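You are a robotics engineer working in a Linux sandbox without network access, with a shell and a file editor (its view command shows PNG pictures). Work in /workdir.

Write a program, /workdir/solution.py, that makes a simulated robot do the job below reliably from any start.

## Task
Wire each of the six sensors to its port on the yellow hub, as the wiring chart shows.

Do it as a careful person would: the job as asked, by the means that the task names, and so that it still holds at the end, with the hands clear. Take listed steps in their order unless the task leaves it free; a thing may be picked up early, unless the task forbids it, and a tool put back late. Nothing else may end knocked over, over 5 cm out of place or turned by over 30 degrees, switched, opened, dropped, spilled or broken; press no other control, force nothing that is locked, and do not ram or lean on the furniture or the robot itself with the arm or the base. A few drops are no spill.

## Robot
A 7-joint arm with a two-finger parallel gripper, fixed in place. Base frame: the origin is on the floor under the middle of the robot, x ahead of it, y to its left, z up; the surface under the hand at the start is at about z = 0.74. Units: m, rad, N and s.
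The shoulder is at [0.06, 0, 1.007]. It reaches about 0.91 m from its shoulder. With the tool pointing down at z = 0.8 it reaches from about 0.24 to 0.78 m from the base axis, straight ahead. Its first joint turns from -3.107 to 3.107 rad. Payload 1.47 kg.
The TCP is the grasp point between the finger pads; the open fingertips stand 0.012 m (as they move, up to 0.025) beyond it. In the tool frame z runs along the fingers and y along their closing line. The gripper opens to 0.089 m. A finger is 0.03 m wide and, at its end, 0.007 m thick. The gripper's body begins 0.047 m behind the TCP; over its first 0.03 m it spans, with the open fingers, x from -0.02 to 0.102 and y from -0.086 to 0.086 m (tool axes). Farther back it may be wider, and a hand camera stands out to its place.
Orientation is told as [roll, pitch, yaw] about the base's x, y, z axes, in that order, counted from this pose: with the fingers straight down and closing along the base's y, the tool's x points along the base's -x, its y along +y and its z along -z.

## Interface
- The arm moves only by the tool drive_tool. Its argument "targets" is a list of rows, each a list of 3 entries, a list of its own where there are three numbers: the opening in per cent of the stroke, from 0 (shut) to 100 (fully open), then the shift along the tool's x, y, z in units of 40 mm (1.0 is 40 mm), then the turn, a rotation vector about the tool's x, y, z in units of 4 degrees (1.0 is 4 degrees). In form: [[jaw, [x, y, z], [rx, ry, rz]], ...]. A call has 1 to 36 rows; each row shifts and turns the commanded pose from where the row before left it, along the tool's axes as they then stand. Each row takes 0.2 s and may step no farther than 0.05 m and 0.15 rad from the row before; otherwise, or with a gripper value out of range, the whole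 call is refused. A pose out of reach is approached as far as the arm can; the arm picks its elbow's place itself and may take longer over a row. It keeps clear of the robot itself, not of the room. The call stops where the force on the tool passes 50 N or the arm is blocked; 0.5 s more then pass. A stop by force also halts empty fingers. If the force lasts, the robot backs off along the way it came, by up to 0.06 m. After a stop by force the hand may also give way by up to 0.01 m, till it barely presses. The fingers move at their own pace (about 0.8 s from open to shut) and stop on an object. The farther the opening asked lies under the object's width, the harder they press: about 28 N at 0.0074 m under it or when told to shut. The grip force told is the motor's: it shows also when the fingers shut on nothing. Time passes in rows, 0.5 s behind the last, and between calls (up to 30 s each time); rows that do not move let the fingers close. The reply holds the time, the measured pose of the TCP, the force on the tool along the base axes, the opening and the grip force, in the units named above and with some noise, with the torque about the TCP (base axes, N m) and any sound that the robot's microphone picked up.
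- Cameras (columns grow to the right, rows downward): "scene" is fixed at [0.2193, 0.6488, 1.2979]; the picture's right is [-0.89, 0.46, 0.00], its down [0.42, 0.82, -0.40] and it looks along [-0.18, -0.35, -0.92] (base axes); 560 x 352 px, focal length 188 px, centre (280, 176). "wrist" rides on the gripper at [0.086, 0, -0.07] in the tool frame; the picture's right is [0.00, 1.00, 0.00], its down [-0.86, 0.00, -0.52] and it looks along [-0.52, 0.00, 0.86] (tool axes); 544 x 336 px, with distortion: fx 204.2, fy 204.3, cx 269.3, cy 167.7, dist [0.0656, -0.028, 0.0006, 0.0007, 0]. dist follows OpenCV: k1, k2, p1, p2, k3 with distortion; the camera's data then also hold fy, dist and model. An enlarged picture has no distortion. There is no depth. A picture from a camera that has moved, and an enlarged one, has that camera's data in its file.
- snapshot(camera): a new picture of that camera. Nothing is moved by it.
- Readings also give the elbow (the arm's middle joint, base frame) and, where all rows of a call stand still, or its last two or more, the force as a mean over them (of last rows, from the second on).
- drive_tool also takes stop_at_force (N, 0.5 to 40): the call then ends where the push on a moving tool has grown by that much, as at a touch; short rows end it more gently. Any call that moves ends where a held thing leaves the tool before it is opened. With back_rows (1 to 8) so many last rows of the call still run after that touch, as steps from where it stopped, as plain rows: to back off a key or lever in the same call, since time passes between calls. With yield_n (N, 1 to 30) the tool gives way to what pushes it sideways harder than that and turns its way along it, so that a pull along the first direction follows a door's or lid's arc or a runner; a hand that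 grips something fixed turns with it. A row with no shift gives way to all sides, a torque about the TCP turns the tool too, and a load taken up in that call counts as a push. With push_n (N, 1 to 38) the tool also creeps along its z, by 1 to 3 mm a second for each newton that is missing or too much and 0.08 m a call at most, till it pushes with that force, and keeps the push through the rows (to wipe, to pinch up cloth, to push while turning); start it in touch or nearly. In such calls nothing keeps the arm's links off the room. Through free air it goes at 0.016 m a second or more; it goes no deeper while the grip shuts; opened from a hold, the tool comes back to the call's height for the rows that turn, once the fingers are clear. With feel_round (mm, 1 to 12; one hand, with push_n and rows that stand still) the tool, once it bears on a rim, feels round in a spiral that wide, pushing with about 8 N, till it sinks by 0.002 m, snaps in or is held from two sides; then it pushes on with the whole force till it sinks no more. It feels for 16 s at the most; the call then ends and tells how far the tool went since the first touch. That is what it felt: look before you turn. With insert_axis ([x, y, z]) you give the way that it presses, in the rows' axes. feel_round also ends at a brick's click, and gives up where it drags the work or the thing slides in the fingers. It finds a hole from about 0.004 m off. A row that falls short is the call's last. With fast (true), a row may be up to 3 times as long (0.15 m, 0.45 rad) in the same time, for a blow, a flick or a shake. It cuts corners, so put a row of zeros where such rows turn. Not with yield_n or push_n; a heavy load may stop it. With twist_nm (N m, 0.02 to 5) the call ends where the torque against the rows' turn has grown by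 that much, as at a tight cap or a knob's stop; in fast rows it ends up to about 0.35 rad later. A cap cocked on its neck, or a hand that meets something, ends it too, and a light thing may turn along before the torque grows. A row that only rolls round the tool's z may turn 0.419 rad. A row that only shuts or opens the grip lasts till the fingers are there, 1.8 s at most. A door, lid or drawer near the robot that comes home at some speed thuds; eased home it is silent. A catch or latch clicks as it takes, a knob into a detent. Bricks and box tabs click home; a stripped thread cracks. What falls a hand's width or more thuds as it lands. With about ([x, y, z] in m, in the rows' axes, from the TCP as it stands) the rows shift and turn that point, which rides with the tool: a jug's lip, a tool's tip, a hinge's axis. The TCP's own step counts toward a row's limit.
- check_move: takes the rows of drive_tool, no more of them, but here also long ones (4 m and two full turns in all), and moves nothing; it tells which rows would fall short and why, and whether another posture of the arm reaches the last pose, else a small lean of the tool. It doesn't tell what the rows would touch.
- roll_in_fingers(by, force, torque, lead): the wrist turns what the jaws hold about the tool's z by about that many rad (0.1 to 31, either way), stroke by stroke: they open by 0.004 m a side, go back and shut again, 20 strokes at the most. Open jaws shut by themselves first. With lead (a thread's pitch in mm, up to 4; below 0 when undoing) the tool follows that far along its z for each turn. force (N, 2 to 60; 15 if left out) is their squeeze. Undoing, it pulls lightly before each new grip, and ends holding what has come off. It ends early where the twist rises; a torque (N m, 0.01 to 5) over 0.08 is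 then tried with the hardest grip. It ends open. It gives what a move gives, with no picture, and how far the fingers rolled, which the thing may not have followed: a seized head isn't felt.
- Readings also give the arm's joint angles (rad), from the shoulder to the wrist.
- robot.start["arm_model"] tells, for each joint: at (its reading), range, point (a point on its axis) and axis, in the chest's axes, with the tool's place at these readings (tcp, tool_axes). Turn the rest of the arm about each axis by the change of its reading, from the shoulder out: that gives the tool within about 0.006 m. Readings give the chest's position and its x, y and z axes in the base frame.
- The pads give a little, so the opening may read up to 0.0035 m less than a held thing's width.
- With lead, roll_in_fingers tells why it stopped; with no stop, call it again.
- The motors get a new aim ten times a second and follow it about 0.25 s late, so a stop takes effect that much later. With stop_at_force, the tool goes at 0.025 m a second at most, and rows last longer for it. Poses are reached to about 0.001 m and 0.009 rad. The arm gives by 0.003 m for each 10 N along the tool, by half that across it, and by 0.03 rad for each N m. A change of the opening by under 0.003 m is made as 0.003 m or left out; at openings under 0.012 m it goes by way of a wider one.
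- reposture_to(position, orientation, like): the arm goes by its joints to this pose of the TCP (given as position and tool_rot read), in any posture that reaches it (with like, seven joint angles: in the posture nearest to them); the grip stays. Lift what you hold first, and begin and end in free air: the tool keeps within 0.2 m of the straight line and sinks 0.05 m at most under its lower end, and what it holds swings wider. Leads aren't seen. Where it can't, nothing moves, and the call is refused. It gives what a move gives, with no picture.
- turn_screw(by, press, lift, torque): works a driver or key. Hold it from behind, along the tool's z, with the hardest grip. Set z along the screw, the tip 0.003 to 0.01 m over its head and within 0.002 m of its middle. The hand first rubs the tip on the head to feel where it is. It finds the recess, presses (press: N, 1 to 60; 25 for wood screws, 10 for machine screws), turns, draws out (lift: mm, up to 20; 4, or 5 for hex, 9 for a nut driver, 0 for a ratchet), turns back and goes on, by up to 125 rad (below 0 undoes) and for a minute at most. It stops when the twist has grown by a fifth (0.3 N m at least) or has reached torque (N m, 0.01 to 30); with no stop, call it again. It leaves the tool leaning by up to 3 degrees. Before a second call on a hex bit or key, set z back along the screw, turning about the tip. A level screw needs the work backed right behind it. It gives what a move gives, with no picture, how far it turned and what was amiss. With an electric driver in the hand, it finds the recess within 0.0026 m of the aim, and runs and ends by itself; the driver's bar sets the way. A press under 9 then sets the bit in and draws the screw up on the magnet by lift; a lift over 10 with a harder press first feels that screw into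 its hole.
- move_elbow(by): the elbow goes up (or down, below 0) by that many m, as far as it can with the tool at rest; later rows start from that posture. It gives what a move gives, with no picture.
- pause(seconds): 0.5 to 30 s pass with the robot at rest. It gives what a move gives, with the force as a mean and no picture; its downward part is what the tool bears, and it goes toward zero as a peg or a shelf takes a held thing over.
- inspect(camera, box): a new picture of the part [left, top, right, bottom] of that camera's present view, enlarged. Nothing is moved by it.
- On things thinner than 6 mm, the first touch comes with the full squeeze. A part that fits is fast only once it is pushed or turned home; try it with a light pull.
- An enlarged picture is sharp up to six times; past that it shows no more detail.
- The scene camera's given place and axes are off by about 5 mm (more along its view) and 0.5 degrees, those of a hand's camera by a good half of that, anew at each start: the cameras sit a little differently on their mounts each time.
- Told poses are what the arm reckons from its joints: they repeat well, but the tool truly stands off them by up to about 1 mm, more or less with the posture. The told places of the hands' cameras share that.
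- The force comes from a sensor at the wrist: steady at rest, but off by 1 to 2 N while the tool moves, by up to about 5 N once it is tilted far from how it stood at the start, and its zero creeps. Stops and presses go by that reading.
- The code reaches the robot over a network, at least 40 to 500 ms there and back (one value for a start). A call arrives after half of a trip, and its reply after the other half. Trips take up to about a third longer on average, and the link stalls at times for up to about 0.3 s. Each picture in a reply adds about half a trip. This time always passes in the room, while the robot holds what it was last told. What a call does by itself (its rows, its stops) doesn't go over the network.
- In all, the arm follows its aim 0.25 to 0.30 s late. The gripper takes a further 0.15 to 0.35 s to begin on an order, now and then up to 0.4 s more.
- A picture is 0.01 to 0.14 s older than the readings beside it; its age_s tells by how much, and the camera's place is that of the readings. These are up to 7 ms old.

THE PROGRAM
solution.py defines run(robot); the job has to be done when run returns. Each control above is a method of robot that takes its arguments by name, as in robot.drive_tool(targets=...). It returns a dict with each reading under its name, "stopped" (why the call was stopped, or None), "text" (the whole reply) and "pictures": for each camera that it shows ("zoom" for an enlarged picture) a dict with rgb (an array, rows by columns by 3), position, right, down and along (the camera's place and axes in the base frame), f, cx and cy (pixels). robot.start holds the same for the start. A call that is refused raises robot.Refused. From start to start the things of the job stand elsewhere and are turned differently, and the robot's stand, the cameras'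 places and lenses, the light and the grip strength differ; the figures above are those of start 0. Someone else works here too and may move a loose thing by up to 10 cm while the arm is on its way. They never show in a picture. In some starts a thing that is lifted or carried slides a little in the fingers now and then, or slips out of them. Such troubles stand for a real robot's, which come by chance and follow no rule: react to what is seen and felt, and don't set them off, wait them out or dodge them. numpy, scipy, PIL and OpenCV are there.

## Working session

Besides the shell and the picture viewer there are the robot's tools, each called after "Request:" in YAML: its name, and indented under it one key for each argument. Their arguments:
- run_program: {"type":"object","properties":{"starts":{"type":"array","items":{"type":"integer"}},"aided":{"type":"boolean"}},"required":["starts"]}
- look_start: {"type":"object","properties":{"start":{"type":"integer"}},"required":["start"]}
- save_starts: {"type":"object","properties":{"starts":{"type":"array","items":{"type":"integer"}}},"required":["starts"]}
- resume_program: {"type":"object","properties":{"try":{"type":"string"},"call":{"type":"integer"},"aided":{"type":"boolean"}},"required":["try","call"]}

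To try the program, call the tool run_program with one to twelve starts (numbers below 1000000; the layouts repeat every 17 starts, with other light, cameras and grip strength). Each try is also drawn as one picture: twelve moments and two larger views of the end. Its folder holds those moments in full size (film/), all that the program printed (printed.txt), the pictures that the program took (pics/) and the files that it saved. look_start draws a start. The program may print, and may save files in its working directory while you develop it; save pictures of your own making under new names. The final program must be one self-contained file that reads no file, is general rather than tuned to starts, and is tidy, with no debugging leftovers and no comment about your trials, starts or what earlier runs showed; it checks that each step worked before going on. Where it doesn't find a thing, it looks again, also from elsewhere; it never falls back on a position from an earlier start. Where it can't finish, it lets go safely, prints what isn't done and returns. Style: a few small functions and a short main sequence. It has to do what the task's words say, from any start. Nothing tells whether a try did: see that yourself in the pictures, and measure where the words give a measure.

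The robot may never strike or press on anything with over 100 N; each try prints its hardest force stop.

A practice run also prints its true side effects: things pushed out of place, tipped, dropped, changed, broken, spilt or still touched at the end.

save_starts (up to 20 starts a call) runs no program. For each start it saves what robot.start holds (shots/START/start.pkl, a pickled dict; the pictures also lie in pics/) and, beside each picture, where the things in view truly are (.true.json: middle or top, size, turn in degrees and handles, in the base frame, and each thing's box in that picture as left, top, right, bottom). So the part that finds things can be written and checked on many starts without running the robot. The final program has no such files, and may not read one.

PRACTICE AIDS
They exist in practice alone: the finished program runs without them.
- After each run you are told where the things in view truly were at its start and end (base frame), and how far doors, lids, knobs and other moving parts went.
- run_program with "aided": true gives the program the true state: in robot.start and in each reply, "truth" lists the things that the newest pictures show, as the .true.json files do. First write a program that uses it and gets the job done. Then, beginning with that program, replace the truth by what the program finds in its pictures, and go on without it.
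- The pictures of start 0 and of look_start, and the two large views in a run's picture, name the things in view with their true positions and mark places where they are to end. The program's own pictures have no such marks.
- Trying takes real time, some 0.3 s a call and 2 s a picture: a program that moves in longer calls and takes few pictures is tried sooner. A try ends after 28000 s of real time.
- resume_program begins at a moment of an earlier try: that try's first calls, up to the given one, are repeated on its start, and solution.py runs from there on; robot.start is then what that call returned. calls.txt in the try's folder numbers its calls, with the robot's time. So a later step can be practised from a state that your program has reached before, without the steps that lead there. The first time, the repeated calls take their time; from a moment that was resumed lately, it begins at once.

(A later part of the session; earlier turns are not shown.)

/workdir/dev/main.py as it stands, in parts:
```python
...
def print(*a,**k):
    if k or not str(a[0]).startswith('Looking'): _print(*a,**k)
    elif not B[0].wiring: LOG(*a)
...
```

View /workdir/v/fa.png

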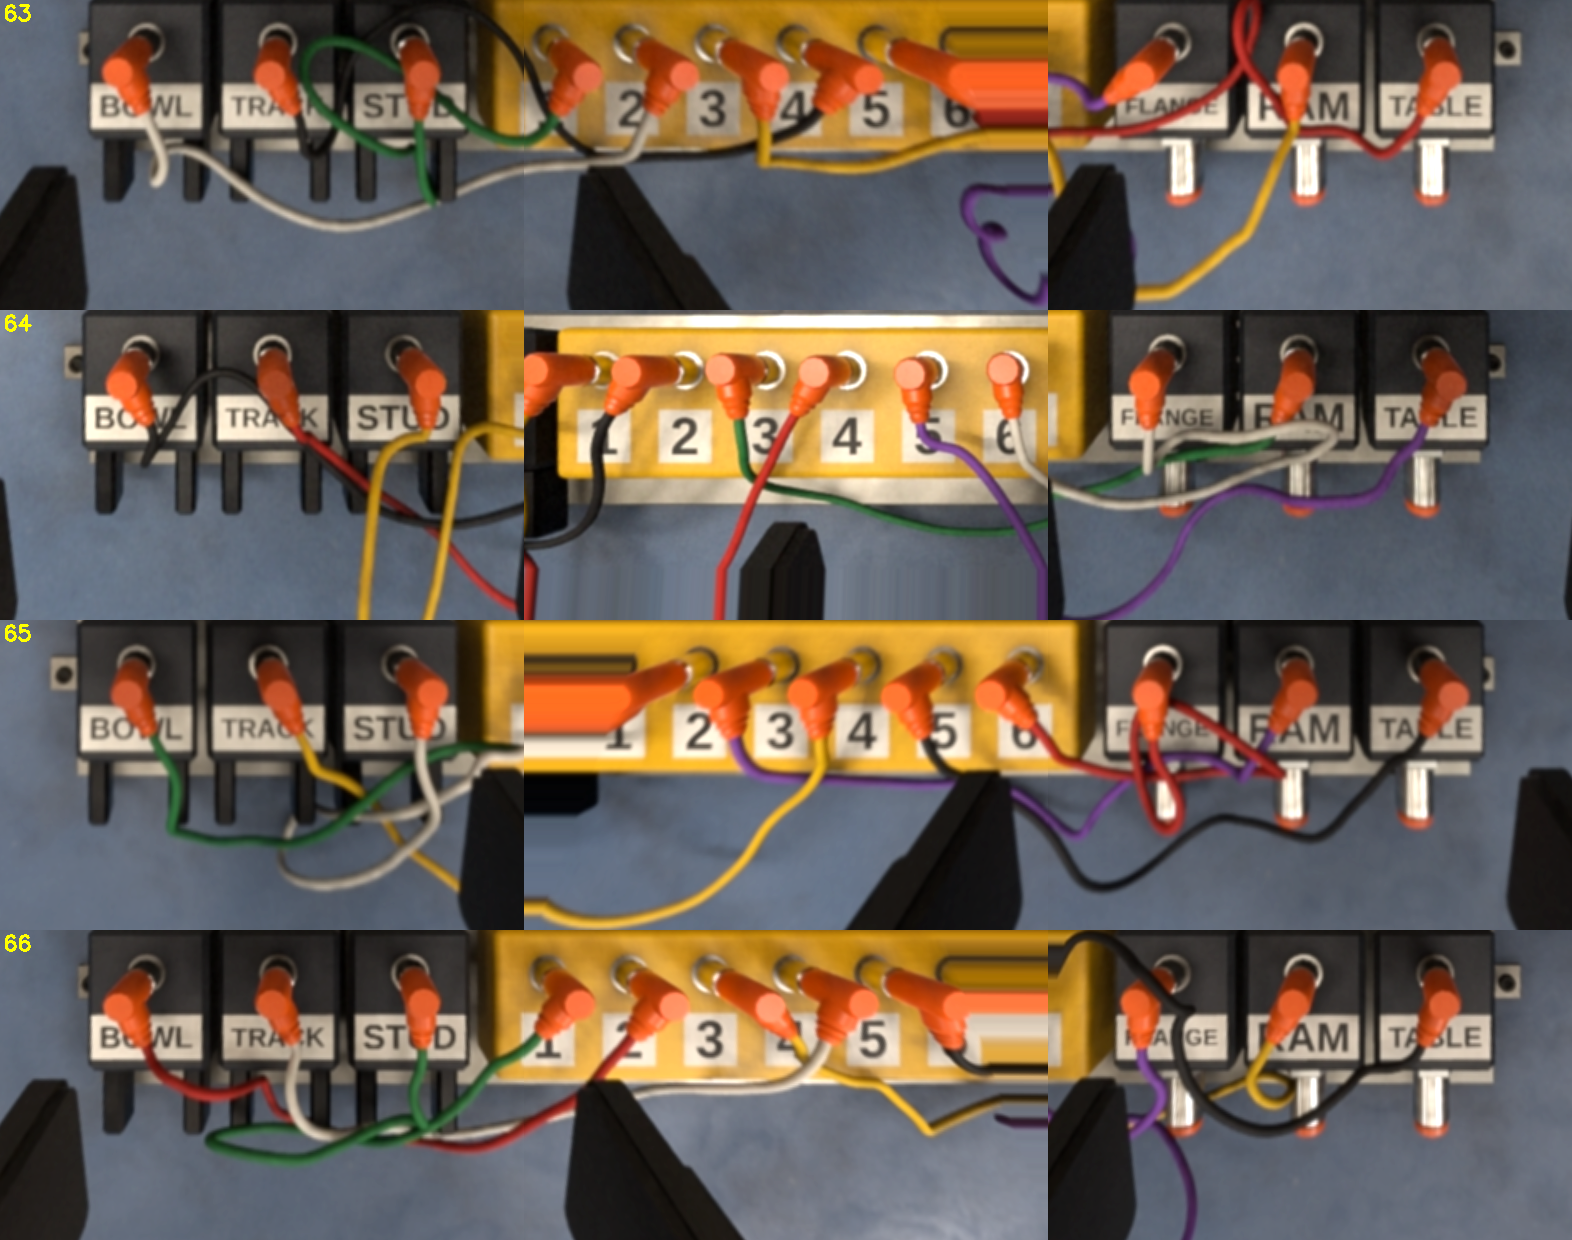

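View /workdir/v/fb.png

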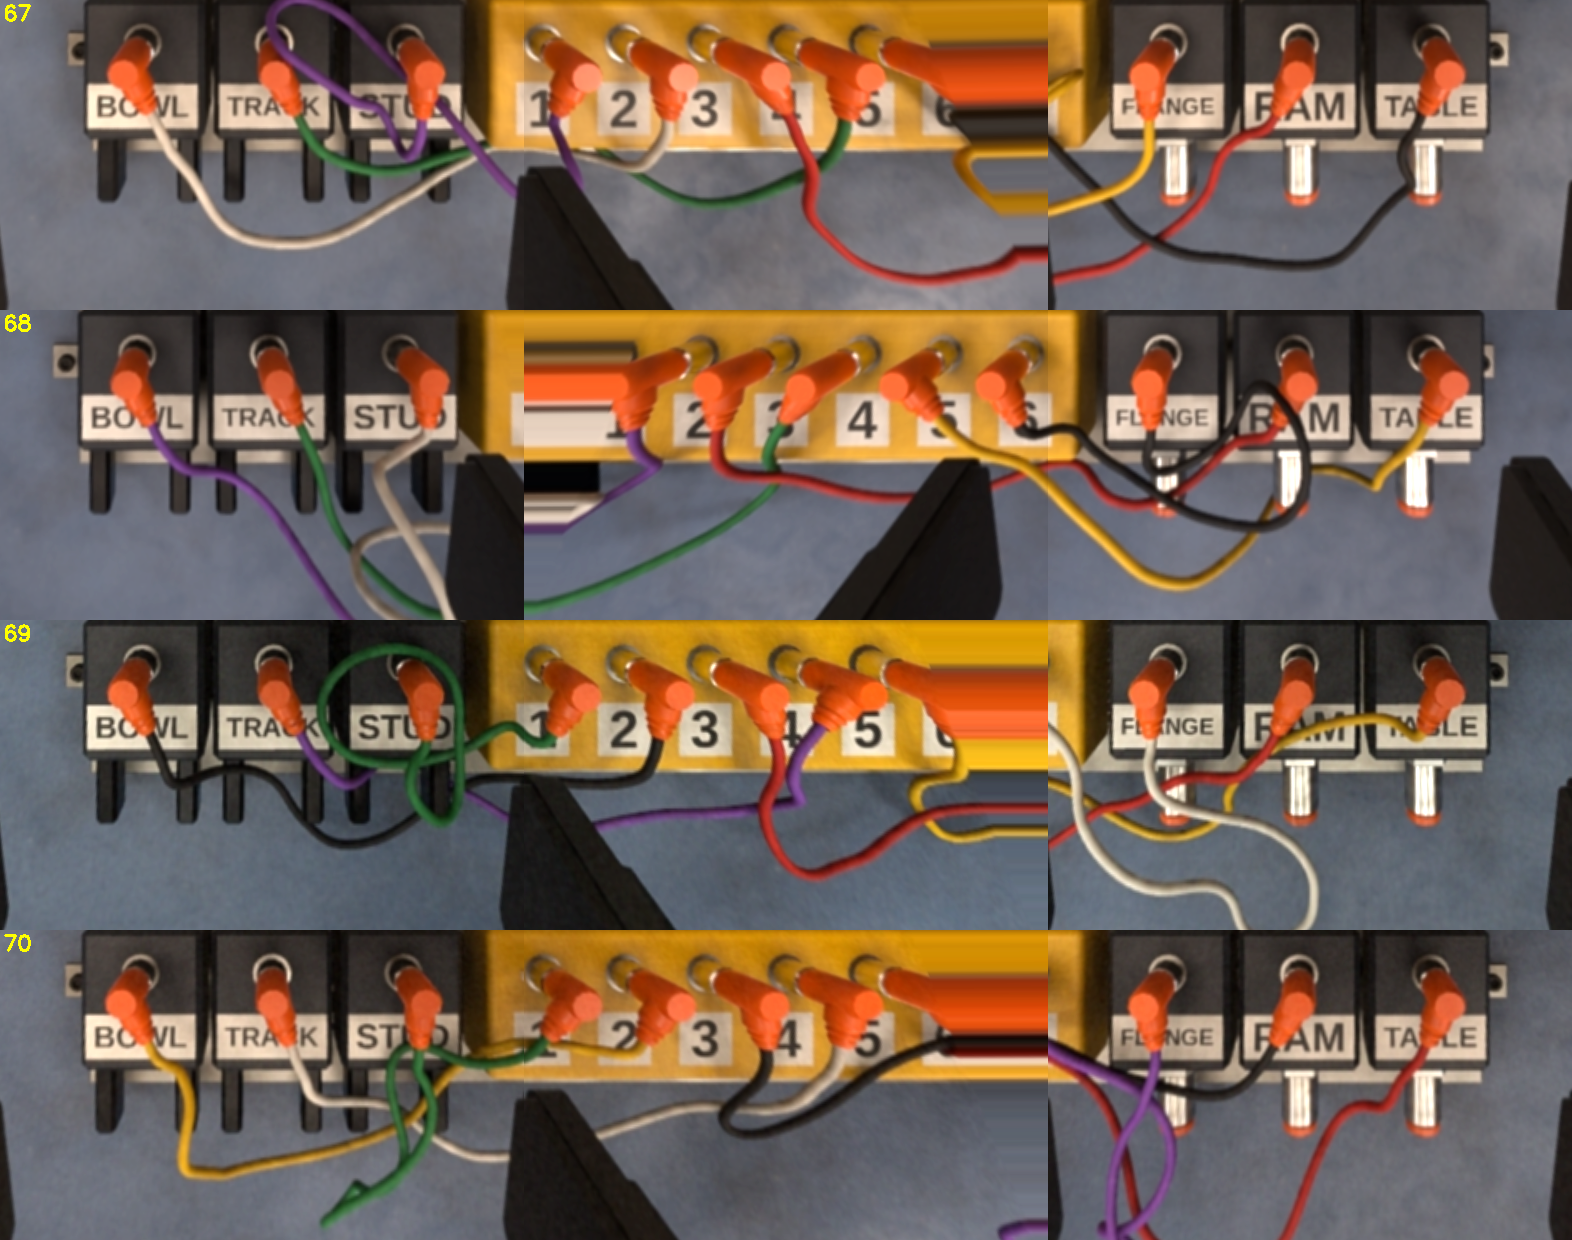

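View /workdir/v/fc.png

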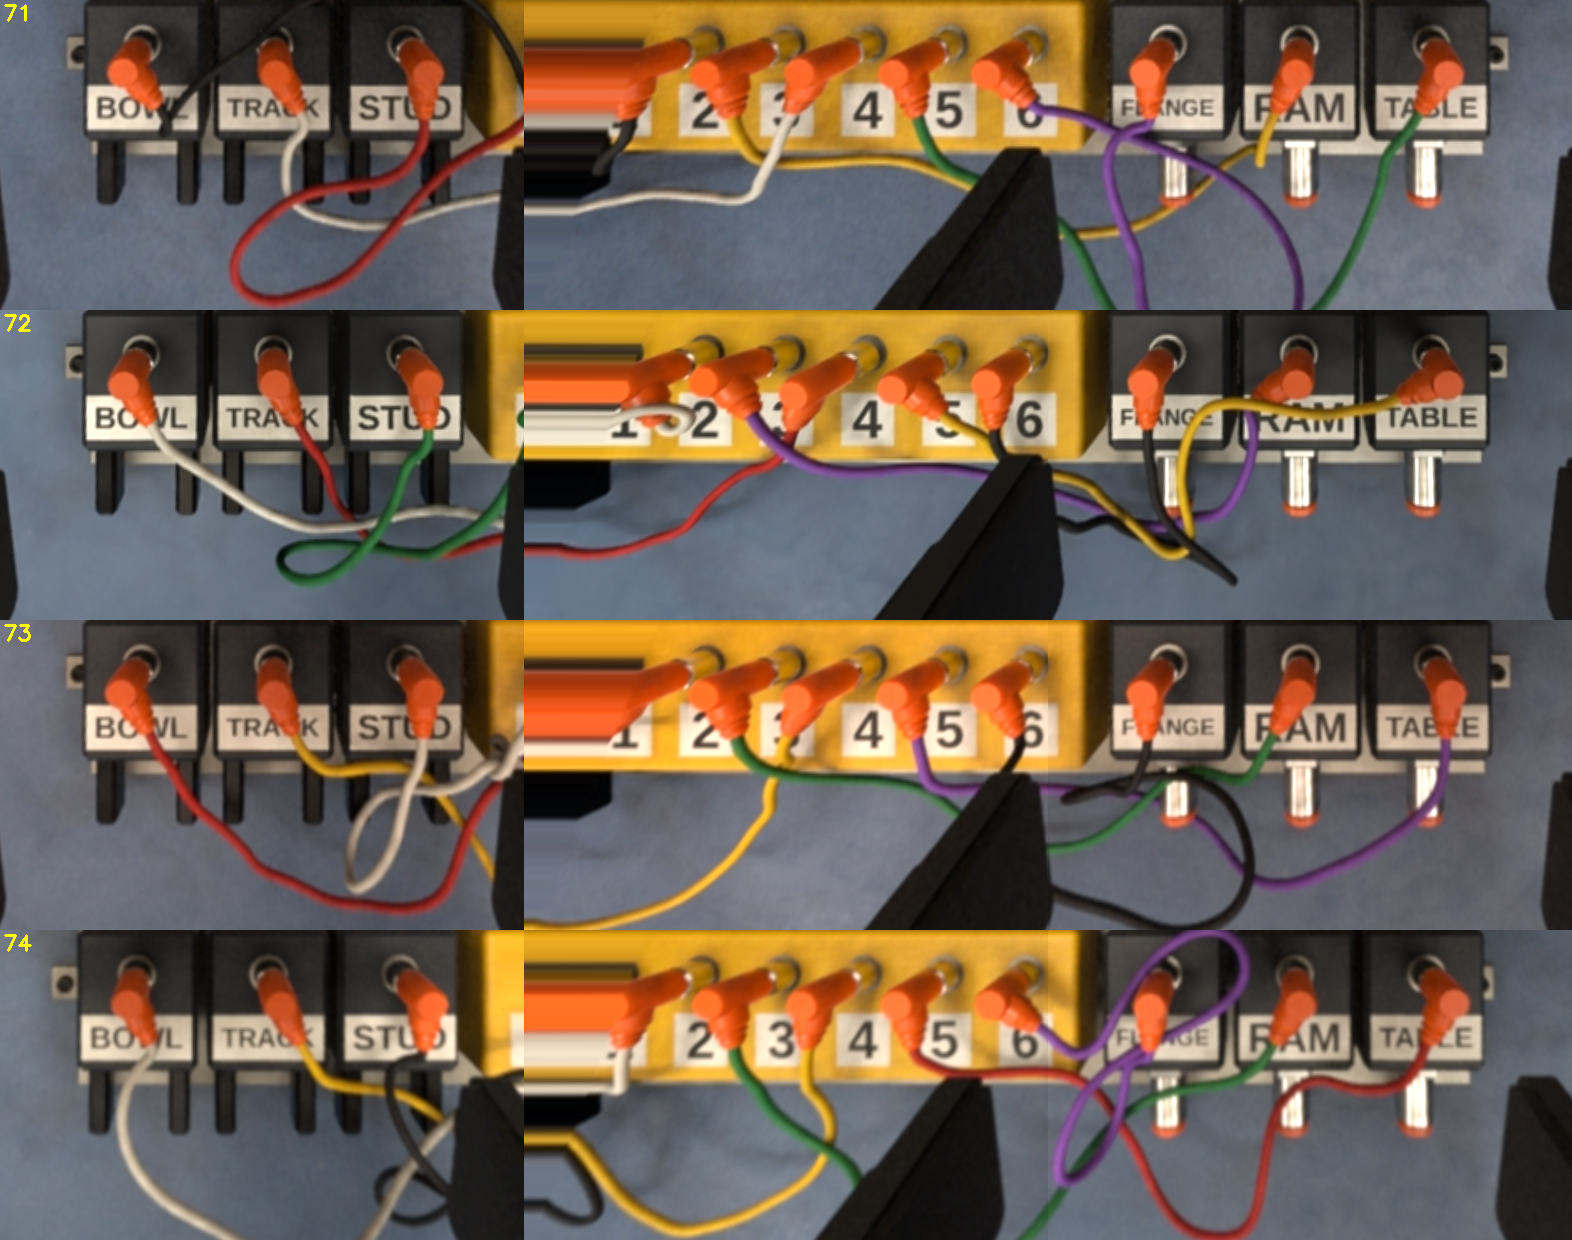

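```bash
cd /workdir && md5sum solution.py dev/final_v1.py && wc -l solution.py && python3 -c "import ast;ast.parse(open('solution.py').read());print('parses')" && grep -nE "open\(|np\.load|pickle|imread|imwrite|truth" solution.py | head
```

```text
b6a019630daeb22e3c97c329560f89d3  solution.py
b6a019630daeb22e3c97c329560f89d3  dev/final_v1.py
2209 solution.py
parses
```

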